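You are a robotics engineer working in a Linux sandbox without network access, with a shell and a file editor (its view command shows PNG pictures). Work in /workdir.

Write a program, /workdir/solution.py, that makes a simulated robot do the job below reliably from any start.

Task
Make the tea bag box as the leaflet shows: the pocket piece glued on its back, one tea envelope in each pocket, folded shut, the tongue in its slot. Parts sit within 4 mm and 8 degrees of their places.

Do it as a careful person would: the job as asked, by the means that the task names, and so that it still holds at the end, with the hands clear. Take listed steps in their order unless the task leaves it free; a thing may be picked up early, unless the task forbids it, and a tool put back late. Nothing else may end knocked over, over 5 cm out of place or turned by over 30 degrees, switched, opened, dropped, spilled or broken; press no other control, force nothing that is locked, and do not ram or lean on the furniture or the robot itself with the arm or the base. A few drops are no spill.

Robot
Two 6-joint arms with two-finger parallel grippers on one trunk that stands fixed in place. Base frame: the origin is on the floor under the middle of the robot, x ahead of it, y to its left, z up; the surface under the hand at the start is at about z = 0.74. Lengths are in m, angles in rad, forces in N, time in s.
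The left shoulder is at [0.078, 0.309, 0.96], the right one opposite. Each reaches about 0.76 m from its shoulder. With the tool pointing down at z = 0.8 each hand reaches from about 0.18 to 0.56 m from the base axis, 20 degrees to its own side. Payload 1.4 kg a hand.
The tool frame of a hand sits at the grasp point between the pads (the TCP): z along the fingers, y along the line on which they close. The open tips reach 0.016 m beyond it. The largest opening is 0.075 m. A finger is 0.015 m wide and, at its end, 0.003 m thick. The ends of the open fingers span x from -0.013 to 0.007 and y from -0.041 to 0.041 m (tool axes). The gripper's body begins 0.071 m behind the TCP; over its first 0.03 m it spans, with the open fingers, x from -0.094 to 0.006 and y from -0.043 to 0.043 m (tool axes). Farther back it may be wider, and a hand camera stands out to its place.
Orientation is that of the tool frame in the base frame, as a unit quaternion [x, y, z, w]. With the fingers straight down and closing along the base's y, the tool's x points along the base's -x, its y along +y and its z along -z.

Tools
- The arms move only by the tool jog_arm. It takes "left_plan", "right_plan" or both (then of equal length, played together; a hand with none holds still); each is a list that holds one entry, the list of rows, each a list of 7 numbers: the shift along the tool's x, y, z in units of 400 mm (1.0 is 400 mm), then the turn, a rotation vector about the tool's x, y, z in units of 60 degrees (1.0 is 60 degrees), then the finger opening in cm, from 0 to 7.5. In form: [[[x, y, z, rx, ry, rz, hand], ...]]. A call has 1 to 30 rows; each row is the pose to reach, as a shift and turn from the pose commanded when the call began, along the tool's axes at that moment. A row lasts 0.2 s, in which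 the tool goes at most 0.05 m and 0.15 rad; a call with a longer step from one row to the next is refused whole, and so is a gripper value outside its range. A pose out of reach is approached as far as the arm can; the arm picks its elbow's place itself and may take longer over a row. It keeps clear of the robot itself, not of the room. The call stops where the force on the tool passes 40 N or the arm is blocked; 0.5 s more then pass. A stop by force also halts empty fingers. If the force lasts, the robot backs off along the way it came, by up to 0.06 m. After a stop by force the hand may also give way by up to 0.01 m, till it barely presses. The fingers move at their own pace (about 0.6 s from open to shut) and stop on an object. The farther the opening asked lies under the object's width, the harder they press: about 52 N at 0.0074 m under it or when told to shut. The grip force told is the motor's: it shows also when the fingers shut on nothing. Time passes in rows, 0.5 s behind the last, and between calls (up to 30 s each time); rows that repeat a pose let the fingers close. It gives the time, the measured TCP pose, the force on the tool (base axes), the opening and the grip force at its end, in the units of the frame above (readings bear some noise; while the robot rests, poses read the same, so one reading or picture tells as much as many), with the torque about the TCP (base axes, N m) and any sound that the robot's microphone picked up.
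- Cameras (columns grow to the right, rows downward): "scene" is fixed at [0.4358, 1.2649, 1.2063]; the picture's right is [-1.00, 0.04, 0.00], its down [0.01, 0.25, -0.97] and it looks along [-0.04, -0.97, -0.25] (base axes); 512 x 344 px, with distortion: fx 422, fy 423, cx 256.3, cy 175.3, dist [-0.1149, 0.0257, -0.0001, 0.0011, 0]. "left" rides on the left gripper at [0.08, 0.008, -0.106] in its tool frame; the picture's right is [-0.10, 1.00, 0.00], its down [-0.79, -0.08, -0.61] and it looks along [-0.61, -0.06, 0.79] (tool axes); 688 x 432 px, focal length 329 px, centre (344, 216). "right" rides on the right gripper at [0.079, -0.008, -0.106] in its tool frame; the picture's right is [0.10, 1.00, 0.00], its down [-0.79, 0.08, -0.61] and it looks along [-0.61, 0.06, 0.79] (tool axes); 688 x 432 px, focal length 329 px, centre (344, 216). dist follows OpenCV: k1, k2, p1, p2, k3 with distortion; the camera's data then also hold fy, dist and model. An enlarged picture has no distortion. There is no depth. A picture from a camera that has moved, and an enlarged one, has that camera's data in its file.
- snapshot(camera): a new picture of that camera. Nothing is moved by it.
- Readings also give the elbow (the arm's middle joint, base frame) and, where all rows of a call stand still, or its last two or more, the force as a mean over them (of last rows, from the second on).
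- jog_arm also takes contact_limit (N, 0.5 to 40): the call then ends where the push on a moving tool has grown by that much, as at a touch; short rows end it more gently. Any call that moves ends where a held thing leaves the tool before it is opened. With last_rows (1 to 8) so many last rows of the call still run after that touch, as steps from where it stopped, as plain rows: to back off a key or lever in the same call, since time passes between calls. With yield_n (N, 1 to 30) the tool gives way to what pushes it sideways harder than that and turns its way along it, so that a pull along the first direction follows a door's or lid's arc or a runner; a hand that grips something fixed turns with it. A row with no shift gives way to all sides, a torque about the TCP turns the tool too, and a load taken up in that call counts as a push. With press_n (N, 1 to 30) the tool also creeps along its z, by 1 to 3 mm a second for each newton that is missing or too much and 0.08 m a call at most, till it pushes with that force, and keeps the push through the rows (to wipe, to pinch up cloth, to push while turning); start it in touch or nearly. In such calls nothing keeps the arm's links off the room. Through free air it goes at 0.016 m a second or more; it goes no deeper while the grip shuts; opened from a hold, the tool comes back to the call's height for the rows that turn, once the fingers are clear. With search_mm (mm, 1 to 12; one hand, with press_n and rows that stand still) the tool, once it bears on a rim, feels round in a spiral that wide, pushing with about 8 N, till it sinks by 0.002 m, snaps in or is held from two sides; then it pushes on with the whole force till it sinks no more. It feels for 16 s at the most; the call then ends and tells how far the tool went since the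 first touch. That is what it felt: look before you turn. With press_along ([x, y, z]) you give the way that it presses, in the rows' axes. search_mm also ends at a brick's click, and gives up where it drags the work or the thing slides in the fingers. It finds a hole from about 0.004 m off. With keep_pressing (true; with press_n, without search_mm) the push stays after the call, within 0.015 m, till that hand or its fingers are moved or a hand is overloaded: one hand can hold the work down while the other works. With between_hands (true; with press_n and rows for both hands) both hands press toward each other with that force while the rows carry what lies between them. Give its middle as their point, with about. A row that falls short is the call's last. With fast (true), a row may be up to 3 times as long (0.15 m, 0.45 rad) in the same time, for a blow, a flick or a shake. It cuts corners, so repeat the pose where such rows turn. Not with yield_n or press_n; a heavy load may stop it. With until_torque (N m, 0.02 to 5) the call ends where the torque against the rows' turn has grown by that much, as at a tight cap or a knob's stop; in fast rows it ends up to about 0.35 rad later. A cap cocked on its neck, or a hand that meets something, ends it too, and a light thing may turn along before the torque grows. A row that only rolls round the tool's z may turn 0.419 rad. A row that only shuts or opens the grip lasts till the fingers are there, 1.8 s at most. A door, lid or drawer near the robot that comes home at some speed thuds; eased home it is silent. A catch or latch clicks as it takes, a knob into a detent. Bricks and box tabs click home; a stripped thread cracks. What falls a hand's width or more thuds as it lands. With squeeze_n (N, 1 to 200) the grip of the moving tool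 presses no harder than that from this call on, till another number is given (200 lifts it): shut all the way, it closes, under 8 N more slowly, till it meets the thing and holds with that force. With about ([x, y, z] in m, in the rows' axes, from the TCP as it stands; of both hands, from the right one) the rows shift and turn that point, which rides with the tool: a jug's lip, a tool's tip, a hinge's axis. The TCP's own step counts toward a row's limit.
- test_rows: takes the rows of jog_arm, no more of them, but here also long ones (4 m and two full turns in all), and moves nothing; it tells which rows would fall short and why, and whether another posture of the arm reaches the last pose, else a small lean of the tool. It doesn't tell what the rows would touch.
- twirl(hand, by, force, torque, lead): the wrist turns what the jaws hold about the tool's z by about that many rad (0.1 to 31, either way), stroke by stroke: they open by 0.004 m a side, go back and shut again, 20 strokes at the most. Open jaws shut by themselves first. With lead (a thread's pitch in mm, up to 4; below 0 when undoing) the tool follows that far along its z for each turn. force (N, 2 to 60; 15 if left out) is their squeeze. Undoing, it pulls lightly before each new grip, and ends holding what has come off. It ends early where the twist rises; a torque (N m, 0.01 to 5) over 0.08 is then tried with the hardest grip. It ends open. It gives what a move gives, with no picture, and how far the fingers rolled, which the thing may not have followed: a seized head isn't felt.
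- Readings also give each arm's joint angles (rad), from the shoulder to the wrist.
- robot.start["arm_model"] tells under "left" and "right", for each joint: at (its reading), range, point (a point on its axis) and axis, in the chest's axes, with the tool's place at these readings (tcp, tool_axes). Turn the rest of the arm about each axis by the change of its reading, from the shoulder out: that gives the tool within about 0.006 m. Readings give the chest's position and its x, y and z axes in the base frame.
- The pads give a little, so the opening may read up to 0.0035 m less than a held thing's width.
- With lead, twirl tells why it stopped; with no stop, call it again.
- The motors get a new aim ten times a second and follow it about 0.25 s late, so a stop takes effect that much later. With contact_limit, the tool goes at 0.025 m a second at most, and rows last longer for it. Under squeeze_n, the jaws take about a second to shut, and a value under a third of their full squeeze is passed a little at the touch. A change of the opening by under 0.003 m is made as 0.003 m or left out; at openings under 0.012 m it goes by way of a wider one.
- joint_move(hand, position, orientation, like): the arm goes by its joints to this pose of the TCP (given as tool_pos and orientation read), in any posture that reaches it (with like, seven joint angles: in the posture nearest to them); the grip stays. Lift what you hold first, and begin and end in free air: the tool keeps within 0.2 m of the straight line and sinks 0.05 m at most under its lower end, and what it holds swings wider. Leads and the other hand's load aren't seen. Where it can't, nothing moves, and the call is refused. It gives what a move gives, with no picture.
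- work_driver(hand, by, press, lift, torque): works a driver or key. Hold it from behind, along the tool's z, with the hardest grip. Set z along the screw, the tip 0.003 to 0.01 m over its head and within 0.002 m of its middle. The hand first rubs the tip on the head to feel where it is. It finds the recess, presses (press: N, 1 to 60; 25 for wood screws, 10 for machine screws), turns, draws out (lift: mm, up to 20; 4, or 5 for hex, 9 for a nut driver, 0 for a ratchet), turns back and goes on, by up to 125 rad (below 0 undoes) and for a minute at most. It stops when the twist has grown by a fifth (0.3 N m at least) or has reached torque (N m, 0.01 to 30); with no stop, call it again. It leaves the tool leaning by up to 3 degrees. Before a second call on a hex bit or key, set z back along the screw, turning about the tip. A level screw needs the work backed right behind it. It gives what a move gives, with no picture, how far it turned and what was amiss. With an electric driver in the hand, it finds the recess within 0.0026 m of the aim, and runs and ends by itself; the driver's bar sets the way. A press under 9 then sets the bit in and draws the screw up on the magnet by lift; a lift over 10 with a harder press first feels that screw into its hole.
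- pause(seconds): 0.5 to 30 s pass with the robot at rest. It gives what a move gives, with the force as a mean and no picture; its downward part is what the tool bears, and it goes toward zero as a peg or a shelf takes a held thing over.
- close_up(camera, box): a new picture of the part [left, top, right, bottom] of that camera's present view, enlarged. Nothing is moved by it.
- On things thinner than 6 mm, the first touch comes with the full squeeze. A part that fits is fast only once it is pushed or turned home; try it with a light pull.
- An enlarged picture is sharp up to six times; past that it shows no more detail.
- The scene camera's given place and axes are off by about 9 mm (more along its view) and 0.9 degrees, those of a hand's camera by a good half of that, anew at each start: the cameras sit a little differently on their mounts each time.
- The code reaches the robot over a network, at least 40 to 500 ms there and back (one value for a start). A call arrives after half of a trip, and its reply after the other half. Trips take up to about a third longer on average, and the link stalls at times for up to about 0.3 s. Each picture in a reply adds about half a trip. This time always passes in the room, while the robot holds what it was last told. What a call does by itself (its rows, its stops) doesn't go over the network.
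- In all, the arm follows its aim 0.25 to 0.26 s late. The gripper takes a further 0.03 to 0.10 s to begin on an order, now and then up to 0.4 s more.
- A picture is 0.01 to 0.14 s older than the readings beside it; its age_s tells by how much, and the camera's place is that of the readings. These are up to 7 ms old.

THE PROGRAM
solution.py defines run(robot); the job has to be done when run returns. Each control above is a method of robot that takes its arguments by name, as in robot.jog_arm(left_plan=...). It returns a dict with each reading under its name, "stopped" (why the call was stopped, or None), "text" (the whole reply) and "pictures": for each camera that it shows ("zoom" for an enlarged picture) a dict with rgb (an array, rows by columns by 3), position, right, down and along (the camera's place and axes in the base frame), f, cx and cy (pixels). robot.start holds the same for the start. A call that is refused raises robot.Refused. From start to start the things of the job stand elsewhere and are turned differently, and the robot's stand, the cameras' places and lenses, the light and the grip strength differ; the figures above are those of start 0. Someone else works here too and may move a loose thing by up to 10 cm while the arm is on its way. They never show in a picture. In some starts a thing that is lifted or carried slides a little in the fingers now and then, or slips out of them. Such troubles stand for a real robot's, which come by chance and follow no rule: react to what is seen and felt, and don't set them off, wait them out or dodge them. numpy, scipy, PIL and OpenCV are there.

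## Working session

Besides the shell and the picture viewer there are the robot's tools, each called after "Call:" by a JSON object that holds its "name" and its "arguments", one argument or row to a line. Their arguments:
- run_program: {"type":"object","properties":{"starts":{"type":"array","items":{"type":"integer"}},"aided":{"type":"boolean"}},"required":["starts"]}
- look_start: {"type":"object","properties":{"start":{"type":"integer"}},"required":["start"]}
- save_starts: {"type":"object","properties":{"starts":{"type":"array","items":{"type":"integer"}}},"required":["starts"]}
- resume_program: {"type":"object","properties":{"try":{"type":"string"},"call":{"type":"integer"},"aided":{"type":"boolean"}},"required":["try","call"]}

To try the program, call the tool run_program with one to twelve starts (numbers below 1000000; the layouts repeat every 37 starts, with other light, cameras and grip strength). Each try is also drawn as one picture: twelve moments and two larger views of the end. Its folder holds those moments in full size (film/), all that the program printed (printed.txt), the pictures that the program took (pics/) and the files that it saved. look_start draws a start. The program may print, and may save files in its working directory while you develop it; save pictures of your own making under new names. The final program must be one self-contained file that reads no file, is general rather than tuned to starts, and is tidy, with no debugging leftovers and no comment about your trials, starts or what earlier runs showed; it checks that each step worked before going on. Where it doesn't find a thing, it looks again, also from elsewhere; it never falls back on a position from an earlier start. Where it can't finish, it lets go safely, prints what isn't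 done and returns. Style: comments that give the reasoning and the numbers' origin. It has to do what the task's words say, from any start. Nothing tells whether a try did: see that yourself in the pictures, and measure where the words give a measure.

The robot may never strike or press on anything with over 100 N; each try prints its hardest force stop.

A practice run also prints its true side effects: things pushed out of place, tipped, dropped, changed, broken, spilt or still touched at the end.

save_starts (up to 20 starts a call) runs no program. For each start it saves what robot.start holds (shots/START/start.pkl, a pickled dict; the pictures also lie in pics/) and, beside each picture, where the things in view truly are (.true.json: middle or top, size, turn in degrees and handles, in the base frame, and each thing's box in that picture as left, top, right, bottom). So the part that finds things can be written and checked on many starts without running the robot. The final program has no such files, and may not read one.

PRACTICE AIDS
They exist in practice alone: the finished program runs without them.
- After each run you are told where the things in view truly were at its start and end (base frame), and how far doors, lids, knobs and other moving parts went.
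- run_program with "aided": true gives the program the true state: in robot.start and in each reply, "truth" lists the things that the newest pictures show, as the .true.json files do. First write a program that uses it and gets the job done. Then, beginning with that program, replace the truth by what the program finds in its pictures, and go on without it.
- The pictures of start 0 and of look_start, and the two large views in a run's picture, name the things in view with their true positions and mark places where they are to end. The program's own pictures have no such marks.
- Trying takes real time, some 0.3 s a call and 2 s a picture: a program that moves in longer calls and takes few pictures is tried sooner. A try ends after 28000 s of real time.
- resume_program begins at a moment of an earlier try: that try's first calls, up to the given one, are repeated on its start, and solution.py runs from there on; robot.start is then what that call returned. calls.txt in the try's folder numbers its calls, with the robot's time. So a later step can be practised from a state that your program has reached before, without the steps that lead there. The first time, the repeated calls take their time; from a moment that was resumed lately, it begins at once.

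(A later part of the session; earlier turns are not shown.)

```bash
cd /workdir && cat src/d_arm.py
```

```text
# ------------------------------------------------------------------------------------------------
# The arms. The readings come from the motors, so the true pose is modelled: an offset in each joint,
# a shift and tilt of the arm's foot, a shift and turn of the camera on its mount, a shift of the hand.
# Bench.calibrate finds these numbers; all poses outside this class are true poses.
# ------------------------------------------------------------------------------------------------
class Trouble(Exception):
    """A step has not worked, or cannot be done as things stand."""


ERROR_SPREAD = np.r_[0.01, [0.04] * 5, [0.008] * 3, [0.015] * 2, [0.005] * 3, [0.008] * 3, 0.0015, 0.0015, 0.004]
# The joints give under the hand's weight, by so many rad for each metre of its lever (measured).
GIVE = np.array([0, 0.017, 0.014, 0.08, 0.09, 0])
FRICTION = 2.5      # N; in free air the upward force reads up to so much, from the joints' friction
# Balls (x, y, z, radius in mm, tool frame) that cover the hand's body, its motor and its camera.
HAND_BALLS = np.array([(x, y, -82, 27) for x in (-70, -44, -16) for y in (-26, 26)]
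                      + [(-44, 0, z, 36) for z in (-115, -145, -175)]
                      + [(80, 0, -106, 25), (50, 0, -116, 14), (20, 0, -124, 14)]) * MM

FINGER_BALLS = np.array([(x, 0.8 * r, z, r) for x, z, r in (
    (-3, 11, 4), (-3, -5, 8), (-22, -8, 8), (-5, -30, 12), (-42, -30, 12), (-5, -50, 14), (-75, -52, 14))]) * MM


class Arm:
    clicks = 0      # how many have been heard

    def __init__(self, robot, hand):
        self.robot, self.hand, self.chain = robot, hand, Chain(robot.start, hand)
        self.error = np.zeros(len(ERROR_SPREAD))
        self.note(robot.start)
        picture = robot.start["pictures"][hand]
        axes = Rotation.from_matrix(np.transpose([picture["right"], picture["down"], picture["along"]])).as_matrix()
        self.given_mount = self.chain.forward(self.q).inv() @ Pose(picture["position"], axes)
        self.command = self.q           # the joint angles of the pose last commanded
        self.trim = np.zeros(6)         # what has to be commanded on top to arrive, in the joints
        self.goal = self.pose
        self.opening = 7.5 if self.width > 0.07 else 100 * self.width       # as commanded, cm
        self.load = np.zeros((0, 3))    # points of the held thing, in the tool's frame

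    def note(self, reply):
        read = Pose(reply[self.hand + "_tool_pos"], Rotation.from_quat(reply[self.hand + "_orientation"]).as_matrix())
        self.q = self.chain.inverse(read)[0]
        self.width, self.squeeze = reply[self.hand + "_width"], reply[self.hand + "_gripper_force"]
        self.force = np.array(reply[self.hand + "_force"])

    def offsets(self, q, error):
        """True minus read joint angles."""
        tool, points, axes = self.chain.forward(q, True)
        lever = tool @ vec(-35, 0, -95) - points
        return error[:6] + GIVE * (lever[:, 0] * axes[:, 1] - lever[:, 1] * axes[:, 0])

    def foot(self, error):
        R = turn(np.r_[error[9:11], 0])
        return Pose(self.chain.base - R @ self.chain.base + error[6:9], R)

    def tool(self, q, error=None):
        error = self.error if error is None else error
        return self.foot(error) @ self.chain.forward(q + self.offsets(q, error)) @ Pose(error[17:])

    def mount(self, error=None):
        return self.given_mount.nudged((self.error if error is None else error)[11:17])

    def camera(self, q, error=None):
        return self.tool(q, error) @ self.mount(error)

    @property
    def pose(self):
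        return self.tool(self.q)

    def joints_for(self, pose):
        """The readings at which the tool truly has this pose."""
        q, room = self.chain.inverse(self.foot(self.error).inv() @ pose @ Pose(-self.error[17:]))
        if room < -0.1 or self.room(pose) < -0.01:
            raise Trouble(f"the {self.hand} hand cannot reach {pose}")
        return q - self.offsets(q, self.error)

    def room(self, pose):
        """How far (rad) the pose is from the end of the arm's range, whichever way it is read."""
        q, room = self.chain.inverse(self.foot(self.error).inv() @ pose @ Pose(-self.error[17:]))
        q = q - self.error[:6]
        return min(room, np.min(q - self.chain.limits[:, 0]), np.min(self.chain.limits[:, 1] - q))

    def balls(self, q, opening=None):
        """Balls (x, y, z, radius) at these joint angles: those of the hand's body and the forearm,
        and those of the fingers and their load."""
        tool, points, _ = self.chain.forward(q + self.error[:6], True)
        tool, points = self.foot(self.error) @ tool @ Pose(self.error[17:]), self.foot(self.error) @ points
        half = (self.width if opening is None else opening) / 2
        fingers = np.r_[FINGER_BALLS + (0, half, 0, 0), (FINGER_BALLS + (0, half, 0, 0)) * (1, -1, 1, 1),
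                        np.c_[self.load, np.zeros(len(self.load))]]
        links = [(*points[4], 0.042), (*points[3], 0.045)] + [
            (*(points[3] + (points[2] - points[3]) * s), 0.036) for s in (0.25, 0.5, 0.75, 1)]
        return np.r_[np.c_[tool @ HAND_BALLS[:, :3], HAND_BALLS[:, 3]], links], np.c_[tool @ fingers[:, :3], fingers[:, 3]]

    def bulk(self):
        return np.concatenate(self.balls(self.q))

    def play(self, path, **options):
        """Command these joint angles, one a row. False if the call was stopped or fell short."""
        for first in range(0, len(path), 30):
            origin, part = self.chain.forward(self.command).inv(), path[first:first + 30]
            steps = [origin @ self.chain.forward(q) for q in part]
            rows = [[*map(float, step.p / 0.4), *map(float, rotvec(step.R) / np.radians(60)), float(self.opening)]
                    for step in steps]
            reply = self.robot.jog_arm(**{self.hand + "_plan": [rows]}, **options)
            self.note(reply)
            self.clicks += "heard: click" in reply["text"]
            if reply["stopped"] or "out of reach" in reply["text"]:
                self.command, self.goal = self.q, self.pose
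                return False
            self.command = part[-1]
        return True

    def through(self, joints, step=0.03, **options):
        """Pass through these joint readings, in rows of at most step and 0.12 rad (the limit is 0.15)."""
        path, low, high = [self.command], self.chain.limits[:, 0] + 0.005, self.chain.limits[:, 1] - 0.005
        for q in joints:
            a, b = path[-1], np.clip(q + self.trim, low, high)
            poses = [self.chain.forward(a + (b - a) * s) for s in np.linspace(0, 1, 6)]
            moves = np.array([n.minus(p) for p, n in zip(poses, poses[1:])]) * 5
            rows = int(max(np.linalg.norm(moves[:, :3], axis=1).max() / step,
                           np.linalg.norm(moves[:, 3:], axis=1).max() / 0.12)) + 1
            path += [a + (b - a) * (i + 1) / rows for i in range(rows)]
        self.goal = self.tool(joints[-1])
        return self.play(path[1:], **options)

    def go(self, *poses, step=0.02, **options):
        """Straight lines from the last goal through these poses. False if the call was stopped."""
        joints, at = [], self.goal
        for pose in poses:
            d = pose.minus(at)
            count = int(max(np.linalg.norm(d[:3]) / step, np.linalg.norm(d[3:]) / 0.1) * 1.05) + 1
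            joints += [self.joints_for(at.nudged(d * (i + 1) / count)) for i in range(count)]
            at = pose
        done = self.through(joints, step * 1.5, **options)
        if done:
            self.goal = poses[-1]
        return done

    def settle(self, within=0.0005, tries=5):
        """The joints' friction leaves the tool off its goal: add what is missing to the command."""
        goal = self.goal
        for _ in range(tries):
            miss = goal.minus(self.pose)
            if np.linalg.norm(miss[:3]) < within and np.linalg.norm(miss[3:]) < within * 20:
                break
            self.trim = np.clip(self.trim + 0.8 * (self.joints_for(goal) - self.q), -0.025, 0.025)
            if not self.go(goal):
                break

    def alight(self, pose):
        """Come down to a pose from 10 mm above it, with every joint on the move. The friction then leaves the
        tool off by much the same each time, so that a few repeats bring it to within some tenths of a mm."""
        q = self.joints_for(pose)
        above = self.joints_for(pose.shifted(Z * 0.01)) - q
        above = np.where(above > -0.003, np.maximum(above, 0.015), np.minimum(above, -0.015))
        self.play([q + self.trim + above * s for s in (0.5, 1, 1, 0.75, 0.5, 0.25, 0, 0)])
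        self.rest()
        self.goal, self.trim = pose, np.clip(self.trim + 0.4 * (q - self.q), -0.025, 0.025)

    def creep(self, *poses, step=0.006):
        """Along straight lines in short calls, each of which makes up for the lag of the one before."""
        for pose in poses:
            start, d = self.goal, pose.minus(self.goal)
            count = int(max(np.linalg.norm(d[:3]) / step, np.linalg.norm(d[3:]) / (10 * step))) + 1
            for i in range(count):
                self.trim = np.clip(self.trim + 0.5 * (self.joints_for(self.goal) - self.q), -0.03, 0.03)
                if not self.go(start.nudged(d * (i + 1) / count), step=step / 2):
                    raise Trouble(f"the {self.hand} hand was stopped")

    def press(self, force, reach):
        """Step down until the tool pushes with this force; False if nothing is met within reach.
        The push lasts until the next move."""
        start = self.pose.p[2]
        while self.force[2] < force + FRICTION and start - self.pose.p[2] < reach and start - self.goal.p[2] < reach + 0.02:
            self.go(self.goal.shifted(Z * -0.0015))
        self.goal = Pose((*self.goal.p[:2], self.pose.p[2]), self.goal.R)
        return self.force[2] >= force + FRICTION

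    def fingers(self, cm, **options):
        """Set the opening and wait until the fingers have stopped."""
        self.opening = cm
        for _ in range(8):
            before = self.width
            self.play([self.command] * 2, **options)
            if abs(self.width - cm / 100) < 0.0012 or (abs(self.width - before) < 0.0003 and self.squeeze > 1.5):
                break

    def rest(self):
        """The arm creeps on for a second or so after a move: wait until it stands."""
        for _ in range(6):
            before = self.q
            self.note(self.robot.pause(seconds=0.5))
            if np.abs(self.q - before).max() < 0.002:
                break

    def look(self):
        """A picture; it is older than its readings, so the arm has to be at rest."""
        self.rest()
        return View(self, self.robot.snapshot(camera=self.hand)["pictures"][self.hand])
```

```bash
cd /workdir && cat src/g_handle.py src/i_box.py src/j_fill.py
```

```text
# ------------------------------------------------------------------------------------------------
# Taking, carrying and laying down. A grip is the tool's pose in the thing's frame.
# ------------------------------------------------------------------------------------------------
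# For each thing: its parts with their colours, the squeeze (N; light, since card buckles) and the opening that it gives.
HANDLING = {"piece": ([(PIECE, "card")], 8, 0.068), "box": ([(BOX, "card")], 8, 0.068),
            "bottle": ([(BOTTLE, "pale"), (NOZZLE, "green"), (BAND, "green")], 15, 0.029),
            **{colour: ([(ENVELOPE, colour)], 5, 0.055) for colour in ORDER}}
SUPPORTS = ("glue board", "holder", "rack", "bars -90", "bars 0", "bars 90")        # what things stand on or in


def grip_at(part, point, yaw, pitch):
    """The pose with these angles at which a part of the tool (TOE, say) is at a point."""
    R = pointing(yaw, pitch)
    return Pose(point - R @ part, R)


def back(distance):
    return Pose(Z * -distance)


def hinged(point, degrees):
    """A turn about the y axis through a point; positive takes what lies beyond it in +x down."""
    R = about(Y, degrees)
    return Pose(point - R @ point, R)


def dotted(points):
    """Points all over the block round a thing, for telling whether it is clear of other things."""
    low, high = points.min(0), points.max(0)
    axes = [np.linspace(a, b, int((b - a) / 0.03) + 2) for a, b in zip(low, high)]
    return np.stack(np.meshgrid(*axes), -1).reshape(-1, 3)


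class Hands(Bench):
    def __init__(self, robot):
        super().__init__(robot)
        self.held = {}      # the name of each thing in a hand: (the hand, its pose in the tool's frame)
        self.pictured = {}  # and the picture in which that was measured

    def clear_of(self, points, without):
        return self.room.gap(np.c_[points, np.zeros(len(points))], ("table", *without))

    def grip_ease(self, arm, name, pose, grip):
        tool, near = pose @ grip, () if pose.R[2, 2] > 0.7 and name != "bottle" else SUPPORTS
        return self.room.ease(arm, [tool, tool @ back(0.06), tool.shifted(Z * 0.04)], (name, "table", *near), 0.075)

    def approach(self, arm, name, grips, gap):
        """Bring the open hand up to a thing, looking on the way, since it may have been moved. The hand
        stops short by gap of the first of the grips that is within easy reach. Returns that grip."""
        arm.opening = 7.5
        for _ in range(4):
            grip = first_good(grips, lambda g: self.grip_ease(arm, name, self.where[name], g), f"take the {name}")
            self.room.travel(arm, self.where[name] @ grip @ back(0.06))
            if self.sight(self.look(arm), name) < 0.01:
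                break
        else:
            raise Trouble(f"the {name} does not keep its place")
        for _ in range(4):
            arm.creep(self.where[name] @ grip @ back(gap), step=0.02)
            arm.settle()
            if self.sight(self.look(arm), name) > 0.015:
                raise Trouble(f"the {name} has been moved")
            miss = arm.pose.inv() @ self.where[name] @ grip @ back(gap)
            if abs(miss.p[1]) < 0.001 and np.linalg.norm(miss.p) < 0.003:
                break
        return grip

    def lies_flat(self, name):
        return self.where[name].R[2, 2] > 0.7

    def take(self, arm, name, grips):
        """Take a thing by one of these grips and lift it clear."""
        if name in ORDER and self.lies_flat(name):
            # It is only 5 mm thick, so the open fingers feel for the table on either side of it.
            grip = self.approach(arm, name, grips, 0.02)
            arm.creep((self.where[name] @ grip).shifted(Z * 0.004), step=0.008)
            arm.settle()
            if not arm.press(2, 0.012):
                raise Trouble("the fingers have not met the table")
            note("  table at", (arm.pose @ TOE)[2] / MM, arm.force)  # DEV
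            arm.go(arm.goal.shifted(Z * -0.001))
        else:
            grip = self.approach(arm, name, grips, 0.035)
            arm.creep(self.where[name] @ grip, step=0.011)
        self.close_on(arm, name)
        arm.go(arm.goal.shifted(Z * 0.03), step=0.009)

    def close_on(self, arm, name):
        _, squeeze, width = HANDLING[name]
        arm.fingers(0, squeeze_n=squeeze)
        note("  shut on", name, arm.width, arm.squeeze, arm.force)  # DEV
        if abs(arm.width - width) > 0.004:
            raise Trouble(f"the fingers have missed the {name}")
        held = arm.pose.inv() @ self.where[name]
        self.held[name] = (arm.hand, held.shifted(-Y * held.p[1]))      # the fingers have centred it
        self.put(name, None)
        self.pictured.pop(name, None)
        arm.load = held @ dotted(self.whole(name))

    def marks(self, name):
        return [(shape, BOX.folded(self.angles) if shape is BOX else shape.points, colour) for shape, colour in HANDLING[name][0]]

    def whole(self, name):
        return np.concatenate([points for _, points, _ in self.marks(name)])

    def has_slid(self, name, view):
        """Whether a held thing sits otherwise than when it was last measured."""
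        hand, held = self.held[name]
        arm, (shape, points, _) = self.arms[hand], self.marks(name)[0]
        if arm.width < HANDLING[name][2] - 0.006:
            raise Trouble(f"the {name} has slipped out")
        return name not in self.pictured or not unmoved(self.pictured[name], view, view.silhouette(shape, held @ points, arm.mount()))

    def check_held(self, name, view=None):
        """Measure how a thing sits in the fingers now. Returns how far it has slid."""
        hand, before = self.held[name]
        arm, points = self.arms[hand], self.whole(name)
        view = view or self.look(arm)
        if not self.has_slid(name, view):
            return 0.0
        held, share = locate_held(view, self.marks(name), before)
        note("  held", name, share, held, held.minus(before)[:3] / MM, np.degrees(held.minus(before)[3:]))  # DEV
        if share < 0.4:
            raise Trouble(f"the {name} is not to be made out in the hand")
        self.held[name], self.pictured[name], arm.load = (hand, held), view, held @ dotted(points)
        return np.linalg.norm(held @ points - before @ points, axis=1).max()

    def past(self, view, name):
        """A picture with a held thing left out."""
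        view, margin = copy.copy(view), np.ones((round(4 * view.zoom) + 3,) * 2, np.uint8)
        for shape, points, _ in self.marks(name):
            view.hidden = view.hidden | cv2.dilate(view.silhouette(shape, self.held[name][1] @ points, view.arm.mount()), margin)
        return view

    def look_past(self, name, other):
        """One picture for both a held thing and what it is brought to. Returns how far either was off."""
        view = self.look(self.arms[self.held[name][0]])
        slid = self.check_held(name, view)
        return max(slid, self.sight(self.past(view, name), other))

    def tool_for(self, name, pose):
        """The tool's pose that puts the held thing at a pose."""
        return pose @ self.held[name][1].inv()

    def let_go(self, name, pose, rise=0.06):
        """Open, note the thing at this pose and draw the hand back along its fingers."""
        arm = self.arms[self.held.pop(name)[0]]
        arm.fingers(7.5)
        arm.load = np.zeros((0, 3))
        self.put(name, pose)
        for away in (arm.goal @ back(rise), arm.goal.shifted(Z * rise), arm.goal @ back(rise / 2)):
            if arm.room(away) > 0:
                arm.go(away, step=0.012)
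                break

    def lay_down(self, name, aim, taker, next_grips):
        """Lay a held thing on its back, on a free spot near aim where the taker can take it again by
        one of next_grips. If it was taken upright, the wrist can seldom turn the whole right angle, so
        the thing is set aslant on its lower edge and pressed flat, turning between the pads."""
        hand, held = self.held[name]
        arm, points = self.arms[hand], self.whole(name)
        edge, footprint = np.array([points[:, 0].max(), 0, points[:, 2].min()]), dotted(points)
        pads = TIP - Z * 0.009

        def way(flat, tilt):
            """The tool keeps its angle while the pads go down in an arc; they stop above the table."""
            start = self.tool_for(name, flat @ hinged(edge, tilt))
            arc = [start.shifted(self.tool_for(name, flat @ hinged(edge, t)) @ pads - start @ pads)
                   for t in np.linspace(tilt, 0, 4)]
            return [p.shifted(Z * max(0, TABLE + 0.002 - (p @ np.array([TOE, HEEL]))[:, 2].min())) for p in arc]

        def ease(option):
            flat, tilt = option
            poses = way(flat, tilt)
            least = self.room.ease(arm, [poses[-1], poses[0], poses[0].shifted(Z * 0.03), poses[-1] @ back(0.05)], ("table",), 0.075)
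            return least if least < 0.15 else min(least, max(self.grip_ease(taker, name, flat, grip) for grip in next_grips))

        spots = [Pose((x, y, TABLE - edge[2]), about(Z, yaw)) for x, y, yaw in
                 np.random.default_rng(0).uniform((0.24, aim[1] - 0.3, -180), (0.5, aim[1] + 0.3, 180), (2500, 3))]
        spots = [p for p in spots if self.clear_of(p @ footprint, ()) > 0.012]
        options = sorted(((p, tilt) for p in spots for tilt in (5, 10, 25, 40, 50)),
                         key=lambda o: np.linalg.norm(o[0].p[:2] - aim) + 0.003 * o[1])
        load, arm.load = arm.load, np.zeros((0, 3))
        try:
            flat, tilt = first_good(options, ease, f"lay the {name} down")
        finally:
            arm.load = load
        note("  lay", flat, tilt)  # DEV
        self.room.travel(arm, way(flat, tilt)[0].shifted(Z * 0.03))
        self.check_held(name)
        arm.go(*way(flat, tilt), step=0.006)
        self.let_go(name, flat)
        self.sight(self.look(arm), name)

    def lay_ready(self, name, aim, taker, next_grips, standing_grips, lying_grips):
        """See to it that a thing lies where the taker can take it by one of next_grips."""
        def ease(arm, grips):
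            return max(self.grip_ease(arm, name, self.where[name], grip) for grip in grips)

        if name not in self.held:
            if self.lies_flat(name) and ease(taker, next_grips) > 0.3:
                return
            grips = lying_grips if self.lies_flat(name) else standing_grips
            arm = taker if ease(taker, grips) > 0.15 else self.room.other(taker)
            self.park(self.room.other(arm))
            self.take(arm, name, grips)
        arm = self.arms[self.held[name][0]]
        self.lay_down(name, aim, taker, next_grips)
        if arm is not taker:
            self.park(arm)


# ------------------------------------------------------------------------------------------------
# Carrying the box by its pocket piece. No finger gets under a wing that lies flat, so each wing is
# first raised a little by tipping the box over that wing's crease. A crease keeps about 0.55 of
# what it is bent beyond 10 degrees.
# ------------------------------------------------------------------------------------------------
def tipped(pose, crease, degrees):
    """The box tipped over one of the back panel's two creases, which stays 1 mm over the table."""
    u, way = CREASES[crease]
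    return pose.shifted(Z * 0.001) @ hinged(vec(u, 0, -CARD), way * degrees)


class Carrier(Gluer):
    @property
    def middle(self):
        """The y halfway between the two boards."""
        return (self.room.blocks["glue board"][0].p[1] + self.room.blocks["rack"][0].p[1]) / 2

    def places(self, ease=lambda pose: 1.0, yaws=((-180, 180),)):
        """Poses in which the box lies clear of everything else and that have about the greatest ease, for
        some ranges of its heading. Each round of the search draws new poses round the best ones so far."""
        rng, footprint, everything = np.random.default_rng(1), dotted(BOX.folded(self.angles)), []

        def rated(draw):
            pose = Pose((*draw[:2], TABLE + CARD * MM), about(Z, draw[2]))
            clear = self.clear_of(pose @ footprint, ("box",)) / 0.012
            return min(clear, ease(pose), 1.5) if clear > 0 else clear - 10, draw, pose

        for low, high in yaws:
            low, high = (0.24, self.middle - 0.14, low), (0.5, self.middle + 0.14, high)
            found = [rated(draw) for draw in rng.uniform(low, high, (400, 3))]
            for spread in (1, 0.6, 0.35, 0.2):
                best = [draw for _, draw, _ in sorted(found, key=lambda entry: -entry[0])[:8]]
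                found += [rated(draw) for draw in np.clip(rng.normal(best * 8, np.array((0.03, 0.03, 15)) * spread), low, high)]
            everything += found
        everything.sort(key=lambda entry: -entry[0])
        note("  places", everything[0][0])  # DEV
        return [pose for value, _, pose in everything if value > max(0.15, 0.75 * min(everything[0][0], 1.3))]

    def holds(self, poses, among=None, least=0.7):
        """The pairs (hand, number of the grip) with which the box can be held in all of these poses."""
        def ease(arm, grip):
            return min(self.room.ease(arm, [p @ grip for p in poses[1:]], ("box", "table"), 0.075), self.grip_ease(arm, "box", poses[0], grip))

        among = among or [(hand, k) for hand in self.arms for k in range(len(TOP_GRIPS))]
        return [(hand, k) for hand, k in among if ease(self.arms[hand], TOP_GRIPS[k]) > least]

    def take_box_to(self, ways, regrip=True):
        """Take the box and stand it at the first pose of the first of these ways (lists of poses)
        that a hand can follow; if need be, it is put down and taken anew. Returns that way."""
        now = self.holds([self.where["box"]], least=0.8) or self.holds([self.where["box"]], least=0.2)
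        if not now:
            raise Trouble("the box is out of reach")
        way, holds = next(((w, h) for w in ways for h in [self.holds(w, now)] if h), (None, None))
        if way is None:
            later = list({hold for w in ways[:60] for hold in self.holds(w)})
            if not later or not regrip:
                raise Trouble("there is no place for the box")
            self.set_down(self.take_box_to([[p] for p in self.places() if self.holds([p], later, 1)], False)[0])
            return self.take_box_to(ways, False)
        arm, grip = self.arms[holds[0][0]], TOP_GRIPS[holds[0][1]]
        note("  box", holds, way[0])  # DEV
        self.park(self.room.other(arm))
        self.take(arm, "box", [grip])
        self.carry_box(way[0])
        return way

    def carry_box(self, pose):
        arm = self.arms[self.held["box"][0]]
        self.room.travel(arm, self.tool_for("box", pose.shifted(Z * 0.02)), step=0.02)
        self.check_held("box")
        arm.creep(self.tool_for("box", pose.shifted(Z * 0.001)), step=0.01)

    def set_down(self, pose):
        arm = self.arms[self.held["box"][0]]
        self.let_go("box", pose)
        self.sight(self.look(arm), "box")

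    def tip_box(self, pose, crease, degrees):
        arm = self.arms[self.held["box"][0]]
        path = [self.tool_for("box", tipped(pose, crease, a)) for a in np.linspace(0, degrees, 9)]
        arm.go(*path, step=0.008)
        note("  tipped", tr(*HING, "envelope"), arm.force)  # DEV
        self.robot.pause(seconds=2)
        arm.go(*path[::-1], step=0.008)
        self.angles[crease] = max(self.angles[crease], 0.55 * (degrees - 10))
        self.pictured.pop("box", None)

    def measure_creases(self, view, slack=5):
        pose, angles, share = locate_box([view], self.where["box"], self.angles, UNMOVED, slack)
        note("  creases", share, pose, angles, tr(*HING))  # DEV
        if share < 0.5:
            raise Trouble("the box is not to be made out")
        self.angles = angles
        self.put("box", pose)


# ------------------------------------------------------------------------------------------------
# Steps 3 to 5: an envelope goes into each pocket.
# ------------------------------------------------------------------------------------------------
# In the rack an envelope is taken by its side edges from the label's side. Held so, the fingers would
# reach under it, so it is laid down and taken again at its tail, by the fingers' lowest corner.
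RACK_GRIPS = [grip_at(vec(-3, 0, 9), vec(-22, 0, 0), 180, pitch - 90) for pitch in (40, 35, 30, 25, 18, 10)]
TAIL_GRIP = grip_at(TOE, vec(-30, 0, -2.2), 0, 36)
FLAT_GRIPS = [grip_at(TOE, vec(-8 if yaw == 0 else 8, 0, -2.2), yaw, pitch) for pitch in (10, 25, 0) for yaw in (0, 180)]


def entering(pocket, u, lift, dip):
    """An envelope's pose in the box's frame: the lower edge of its nose at u, lift (mm) over the
    pocket's floor, and its nose down by dip degrees."""
    R = about(Y, dip)
    return Pose(vec(u, 0, LEDGES[pocket][1] + lift) - R @ vec(34, 0, -2.5), R)


def way_in(pocket):
    """Down onto the ledge before the pocket's mouth and along the floor, until the fingers are 2 mm
    from the side walls."""
    mouth = MOUTHS[pocket]
    return [entering(pocket, mouth - 5, 7, 9), entering(pocket, mouth - 2, 1, 9),
            entering(pocket, mouth + 6, 0.8, 7), entering(pocket, (9, 10.5, 13)[pocket], 0.8, 5)]


class Filler(Carrier):
    def filling_ease(self, box):
        return self.room.ease(self.right, [box @ way_in(k)[i] @ TAIL_GRIP for k in (0, 2) for i in (0, -1)], ("box", "table"), 0.075)

    def present_box(self):
        """Leave the box with its mouths toward the right hand and its top wing raised by about 12 degrees."""
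        tilt = 0 if self.angles[TOP] > 8 else 32
        if not tilt and self.filling_ease(self.where["box"]) > 0.4:
            return
        places = sorted(self.places(self.filling_ease, [(0, 110)]),
                        key=lambda p: np.linalg.norm(p.p[:2] - (0.34, self.middle)) + abs(p.yaw - 70) / 600)
        pose = self.take_box_to([[p, tipped(p, TOP, tilt)] for p in places])[0]
        arm = self.arms[self.held["box"][0]]
        if tilt:
            self.tip_box(pose, TOP, tilt)
        self.set_down(pose)
        self.measure_creases(self.close_look(arm, "box"))
        self.park(self.left)

    def fill(self, name):
        if name not in self.held:
            self.present_box()
        self.lay_ready(name, (self.where["box"] @ vec(-60, -110, 0))[:2], self.right, [TAIL_GRIP], RACK_GRIPS, FLAT_GRIPS)
        self.present_box()
        self.take(self.right, name, [TAIL_GRIP])
        self.check_held(name)
        self.insert(name)

    def under_roof(self, view, name):
        """Whether an envelope's colour runs up to the edge of its pocket's roof, beside the notch, and no farther."""
        pocket, mask = ORDER.index(name), view.mask(name)
        before, beyond = (sample(mask, view.pixels(self.where["box"] @ (np.array(
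            [(MOUTHS[pocket] + u, side * v, ROOFS[pocket]) for v in range(20, 25) for side in (-1, 1)]) * MM)), 0).mean() for u in (-5, 3.5))
        note("  roof", name, before, beyond)  # DEV
        return before > 0.5 > beyond

    def insert(self, name):
        """The side walls leave the envelope 3 mm on either side, so it is lined up while it is over them."""
        arm, pocket = self.right, ORDER.index(name)
        way, held = way_in(pocket), self.held[name][1]
        self.hover(name, "box", lambda: self.where["box"] @ way[0], (((37 - LEDGES[pocket][1]) * MM, 0.0013), (0.0, 0.002)))
        note(tr("envelope", "box"))  # DEV
        if np.linalg.norm(self.held[name][1].minus(held)[3:]) > 0.2:
            raise Trouble(f"the {name} envelope has turned in the fingers")
        for pose in way:
            arm.creep(self.tool_for(name, self.where["box"] @ pose), step=0.003)
        # The box is light and may have been pushed along.
        for _ in range(3):
            view = self.look(arm)
            self.sight(self.past(view, name), "box")
            depth = (self.where["box"].inv() @ arm.pose @ self.held[name][1] @ vec(34, 0, 0))[0] / MM - MOUTHS[pocket]
            note("  depth", depth, tr("envelope", "box"))  # DEV
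            if depth > 6:
                break
            arm.creep(self.tool_for(name, self.where["box"] @ way[-1]), step=0.003)
        if depth <= 6 or not self.under_roof(view, name):
            arm.creep(*(self.tool_for(name, self.where["box"] @ pose) for pose in way[::-1]), step=0.008)
            raise Trouble(f"the {name} envelope has not gone into its pocket")
        self.let_go(name, None)
        self.under_roof(self.look(arm), name)  # DEV
        note(tr("envelope", "box"))  # DEV
```

```bash
cd /workdir && cat src/k_fold.py
```

```text
# ------------------------------------------------------------------------------------------------
# Steps 6 to 9: folding. The box lies across the robot, and each hand works on the wing on its own
# side with the tips of its shut fingers, leaning outward so that the two hands keep apart.
# ------------------------------------------------------------------------------------------------
ASIDE = Pose(vec(-11, 0, 0))        # the fingers keep to the far half of the tongue, so that the near half is seen
STRIP = -38         # u of the bare strip of the piece's plate, where a fingertip holds the box down


def leaning(box, point, lean):
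    """The tool's pose with TIP at a point of the box's frame, the fingers' ends along the creases,
    the camera toward the robot and the hand leaning toward +u."""
    R = about(Y, lean) @ pointing(-90 * np.sign(box.R[1, 0]))
    return box @ Pose(point - R @ TIP, R)


def resting(box, u, w, lean):
    """The same with the lower edge of the fingers' ends at u and w."""
    return leaning(box, vec(u, 0, w) - about(Y, lean) @ vec(3 * np.sign(lean), 0, 0), lean)


def pushing(box, angles, crease, distance, lean, gap=0.0):
    """The same with the fingers' ends (6 mm thick together) on the outside of the front or the flap,
    at a distance from its crease. While the panel is less steep than the fingers' flank (which
    tapers by 14 degrees), its far edge lies on the flank instead."""
    (u, way), end = CREASES[crease], FRONT_END if crease == FRONT else CREASES[TONGUE][0]
    R = about(Y, -way * max(angles[crease - 1] + angles[crease], 104 - abs(lean)))
    offset = vec(u + way * distance - end, 0, -gap - 3 * abs(R[:, 2] @ about(Y, lean)[:, 0]))
    return leaning(box, panel_frames(angles)[crease + 1] @ vec(end, 0, -CARD) + R @ offset, lean)


def between(*stations, step=10):
    """Angles on the way through these, at most step degrees apart."""
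    way = [np.array(stations[0], float)]
    for station in stations[1:]:
        way += list(np.linspace(way[-1], station, int(np.abs(way[-1] - station).max() / step) + 2)[1:])
    return way


class Folder(Filler):
    def folding_hands(self, box):
        """The hand on the front's side and the one on the top's."""
        return (self.left, self.right) if box.R[1, 0] > 0 else (self.right, self.left)

    def fold_ease(self, box):
        front, top = self.folding_hands(box)
        poses = {front: ((150, 25, 45), (100, 95, 45), (75, 60, 45), (28, 38, 48)),
                 top: ((-160, 55, -50), (-116, 10, -50), (-116, 10, 22), (-104, 2, 22), (-100, 45, 22), (STRIP, 0, -35),
                       (-50, 70, -45), (-25, 50, -26), (-20, 38, 3), (-60, 75, 0))}
        return min(self.room.ease(arm, [leaning(box, vec(u, 0, w), lean) for u, w, lean in poses[arm]], ("box", "table"), 0.0)
                   for arm in poses)

    def seat_envelopes(self):
        """Tipped steeply over its bottom crease, the box lets the envelopes slide home."""
        folding = self.places(self.fold_ease, [(55, 125), (-125, -55)])
        pose = self.take_box_to([[p, tipped(p, BOTTOM, 30), tipped(p, BOTTOM, 57)] for p in folding + self.places()])[0]
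        self.tip_box(pose, BOTTOM, 57)
        self.set_down(pose)

    def place_for_folding(self):
        folding = self.places(self.fold_ease, [(55, 125), (-125, -55)])
        if not folding or self.fold_ease(self.where["box"]) < 0.5 * min(self.fold_ease(folding[0]), 1.2):
            self.set_down(self.take_box_to([[p] for p in folding])[0])

    def hold_down(self, arm, u, w, lean, force):
        """Set the shut fingertips on a level part of the box and press."""
        pose = resting(self.where["box"], u, w, lean)
        arm.creep(pose.shifted(Z * 0.004), step=0.012)
        arm.settle()
        if not arm.press(force, 0.012):
            raise Trouble("the fingertips have not met the box")
        note("  holding", arm.hand, (arm.pose.p - pose.p) @ self.where["box"].R / MM, arm.force)  # DEV

    def sweep(self, arm, crease, *stations):
        """Push a wing through these stations: the angles of its two creases, the fingertips' distance
        from the outer one, and the hand's lean."""
        for *pair, distance, lean in between(*stations):
            angles = self.angles.copy()
            angles[crease - 1:crease + 1] = pair
            arm.creep(pushing(self.where["box"], angles, crease, distance, lean), step=0.012)
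            if DEBUG: self.robot.snapshot(camera=arm.hand); note(np.array(pair), distance, tr(*HING), arm.force)  # DEV

    def fold_front(self):
        """One hand holds the box down. The other comes under the front and pushes the bottom up until
        it meets the piece; it slides down the upright front, folds that over and stays on it."""
        arm, holder = self.folding_hands(self.where["box"])
        holder.opening = arm.opening = 0
        self.park(arm)
        self.room.travel(holder, leaning(self.where["box"], vec(STRIP, 0, 0), -35) @ back(0.08))
        self.measure_creases(self.look(holder))
        self.hold_down(holder, STRIP, 0.8, -35, 3)
        self.measure_creases(self.look(holder), 1)
        box, (bottom, front) = self.where["box"], self.angles[:2]
        start = pushing(box, self.angles - 12 * np.eye(5)[BOTTOM], FRONT, 70, 45)
        self.room.travel(arm, start.shifted(box.R @ vec(50, 0, 10)))
        arm.creep(start, step=0.02)
        self.sweep(arm, FRONT, (bottom - 12, front, 70, 45), (bottom + 5, front + 2, 70, 45), (90, 8, 70, 45),
                   (90, 12, 22, 45), (90, 58, 20, 45), (90, 78, 20, 48))
        self.hold_down(arm, 28, 38, 48, 4)
        self.angles[:2] = 90, 90
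        holder.go(holder.goal @ back(0.07), step=0.01)
        self.measure_creases(self.look(holder), 2)

    def bend_tongue(self):
        """The tongue goes into its slot only if it stays at a right angle, so it is creased to about 155 degrees."""
        arm = self.folding_hands(self.where["box"])[1]

        def fork(lean, gap, top=None):
            """The fingers on either side of the tongue, their ends short of its crease by gap."""
            angles = self.angles if top is None else (0, 0, top, 0, 0)
            crease = panel_frames(angles)[FLAP + 1] @ vec(CREASES[TONGUE][0], 0, -CARD / 2)
            return leaning(self.where["box"], crease, lean) @ back(gap * MM)

        def wipe(u, w, lean):
            """The inner finger's lowest edge at w, and at u from the crease of the flat flap."""
            return leaning(self.where["box"], vec(CREASES[TONGUE][0] + u, 0, w) - about(Y, lean) @ vec(9, 0, 0), lean)

        def st(tag): self.robot.snapshot(camera=arm.hand); note(tag, tr(*HING), arm.force)  # DEV
        # It is taken between the fingertips and turned up.
        arm.opening = 1.6
        arm.go(fork(-50, 70), fork(-50, 40), step=0.015)
        self.measure_creases(self.look(arm), 3)
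        arm.creep(fork(-50, 14), step=0.015)
        arm.settle()
        self.measure_creases(self.look(arm), 2)
        arm.creep(fork(-50, 1.5), step=0.005)
        arm.fingers(0.3, squeeze_n=200)
        st("forked")  # DEV
        arm.creep(fork(22, 1.5), step=0.02)
        st("rolled")  # DEV
        # The inner finger presses the flap on the table, and the outer one wipes the tongue over and down.
        arm.fingers(1.2)
        arm.creep(wipe(9, 4, 20))
        arm.settle()
        if not arm.press(2, 0.012):
            raise Trouble("the fingertips have not met the flap")
        w = (self.where["box"].inv() @ arm.pose @ TIP)[2] / MM - 9 * np.sin(np.radians(20))
        st(w)  # DEV
        arm.trim = np.zeros(6)
        arm.creep(wipe(14.5, w + 0.2, 20), step=0.003)
        arm.settle()
        arm.creep(wipe(18.5, w + 0.2, 13), wipe(21, w + 0.2, 7), step=0.003)
        arm.settle()
        st("wiped")  # DEV
        # That has flattened the top's crease, so the wing is raised again by the tongue.
        arm.trim = np.zeros(6)
        arm.creep(wipe(18, w + 4, 12), fork(5, 9, 3), fork(5, 2.5, 3))
        arm.settle()
        arm.fingers(0, squeeze_n=8)
        st("pinched")  # DEV
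        arm.creep(fork(13, 2.5, 15), fork(20, 2.5, 32), step=0.01)
        st("raised")  # DEV
        # The crease's friction keeps the tongue on the side it came from, so it is bent in again as the wing goes back.
        arm.creep(fork(22, 2.5, 12), step=0.01)
        st("lowered")  # DEV
        arm.fingers(1.6)
        arm.go(fork(22, 15, 12), fork(0, 30, 25), step=0.008)
        self.angles[TOP:] = 13, 1, 88
        st("bent")  # DEV

    def sight_slot(self, view, spread):
        slot = self.slot
        sights = [(view, shape, colour, lambda x, shape=shape, camera=view.camera: (slot.nudged(x) @ shape.points, camera))
                  for shape, colour in ((SLIT, "dark"), (OVAL, "white"))]
        x, shares = fit(sights, spread, ROUGH)
        note("  slot", shares, x[:3] @ slot.R / MM, np.degrees(x[5]))  # DEV
        if shares.max() < 0.5:
            raise Trouble("the slot is not to be made out")
        self.slot = slot.nudged(x)

    def feel_front(self):
        box = self.where["box"]
        arm = self.folding_hands(box)[1]
        self.slot = Pose(box @ vec(-15.5, 0, 37.5), about(Z, box.yaw))
        arm.opening = 0
        arm.go(leaning(box, vec(-60, 0, 75), 0), step=0.015)
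        arm.creep(resting(self.slot, -12, 12, 0), step=0.03)
        self.sight_slot(self.look(arm), (0.01, 0.01, 0.002, 1e-4, 1e-4, 0.03))
        arm.creep(resting(self.slot, -12, 3, 0))
        arm.settle()
        if not arm.press(2, 0.012):
            raise Trouble("the fingertips have not met the box")
        note("  front at", self.slot.inv() @ arm.pose @ TIP / MM, arm.force)  # DEV
        self.slot = self.slot.shifted(Z * (arm.pose @ TIP - self.slot.p)[2])
        arm.go(resting(self.slot, -12, 15, 0))

    def fold_top(self):
        box = self.where["box"]
        holder, arm = self.folding_hands(box)
        arm.go(leaning(box, vec(-140, 0, 40), -45), step=0.015)
        self.measure_creases(self.look(arm), 2)
        box, (top, flap) = self.where["box"], self.angles[TOP:TONGUE]
        start = pushing(box, self.angles, FLAP, 21.5, -45)
        start = start.shifted(Z * max(0, TABLE + 0.003 - (start @ TIP)[2]))
        arm.creep(start.shifted(box.R @ vec(-15, 0, 0)), step=0.012)
        arm.settle()
        arm.creep(start)
        self.sweep(arm, FLAP, (top + 5, flap + 1, 21.5, -45), (30, 5, 21.5, -45), (90, 6, 21.5, -45), (93, 15, 21.5, -45), (92, 60, 21.5, -26))

    def slot_gap(self, arm):
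        """How much of the slot's width (mm) shows black ahead of the tongue."""
        view = self.look(arm)
        bare = copy.copy(view)
        bare.hidden = view.hidden.copy()
        bare.hide(self.slot @ (np.array([(u, v, w) for u in (-9, 7) for v in (-14, 14) for w in (1, 4)]) * MM))
        self.sight_slot(bare, (0.003, 0.003, 0.0002, 1e-4, 1e-4, 0.01))
        side, across = np.sign((self.slot.inv() @ view.camera.p)[1]), np.arange(-3, 5, 0.1)
        grid = self.slot @ (np.array([[(u, side * v, 0) for u in across] for v in np.arange(2, 16, 0.5)]) * MM)
        zoom = self.enlarge(view, grid.reshape(-1, 3))
        red = sample(cv2.GaussianBlur(zoom.rgb[..., 0].astype(np.float32), (0, 0), 1.5), zoom.pixels(grid), 255)
        black, profile = np.percentile(red, 1), red[:10].mean(0)
        note("   profile", black, np.round(profile[::4]))  # DEV
        return 0.1 * np.sum(profile < black + 0.3 * (np.median(profile[across > 3]) - black))

    def tuck(self):
        """With the fingers 14 mm apart, the rear one presses the flap down and the front one, hooked over the
        tongue, holds it back. The tongue leaves 2.7 mm of the slot's width free: what shows of that tells
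        where its tip is."""
        holder, arm = self.folding_hands(self.slot)

        def hook(u, w, lean=3):
            """The rear finger's inner edge at u and w."""
            return leaning(self.slot, vec(u, 0, w) + about(Y, lean) @ vec(7, 0, 0), lean) @ ASIDE

        def step(u, w):
            arm.creep(hook(u, w), step=0.004)
            arm.settle(0.0007, 2)
            gap = self.slot_gap(arm)
            at = (self.slot.inv() @ arm.pose @ TIP - about(Y, 3) @ vec(7, 0, 0)) / MM
            note("  tuck", u, w, at, "gap", gap, tr(*HING), arm.force)  # DEV
            return at[0], at[2], gap

        arm.opening = 1.4
        arm.creep(hook(-11, 11, -26), hook(-10, 9.5, -12), hook(-10, 9, 0), step=0.004)
        u = -15
        for _ in range(15):
            at, w, gap = step(u, 9)
            if 1 < gap < 3:
                at, w, gap = step(at + gap - 1.6, 6.5)
                if 0.3 < gap < 3:
                    break
                arm.creep(hook(at, 9))
            u = at + (gap - 2 if gap > 0.3 else -2.2)
        else:
            raise Trouble("the tongue does not find its slot")
        for _ in range(3):
            at, w, gap = step(at + 0.5, 4)
            if w < 4.6:
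                break
        # The tip is through. The finger's friction takes the flap forward until the tongue stands upright.
        for u, w in ((-12, 3.7), (-10, 3.2), (-9, 2.5)):
            step(u, w)
        arm.press(10, 0.006)
        arm.go(hook(-9, 45), step=0.005)

    def is_shut(self, arm):
        """Whether the flap stays down and the slot shows black all along the tongue."""
        gap = self.slot_gap(arm)
        share = locate([self.look(arm)], PRINT, "white", self.slot @ Pose(vec(-1, 0, 1.5)), (0.002, 0.002, 0.001, 0.01, 0.01, 0.02), FINE)[1]
        note("  shut", gap, share, arm.clicks, tr(*HING))  # DEV
        return share > 0.5

    def shut(self):
        self.place_for_folding()
        holder, arm = self.folding_hands(self.where["box"])
        self.fold_front()
        self.bend_tongue()
        ck(self, "bent")  # DEV
        self.feel_front()
        self.fold_top()
        ck(self, "over")  # DEV
        self.tuck()
        if not self.is_shut(arm):
            raise Trouble("the tongue has not caught in its slot")
        holder.go(holder.goal @ back(0.07), step=0.006)
```

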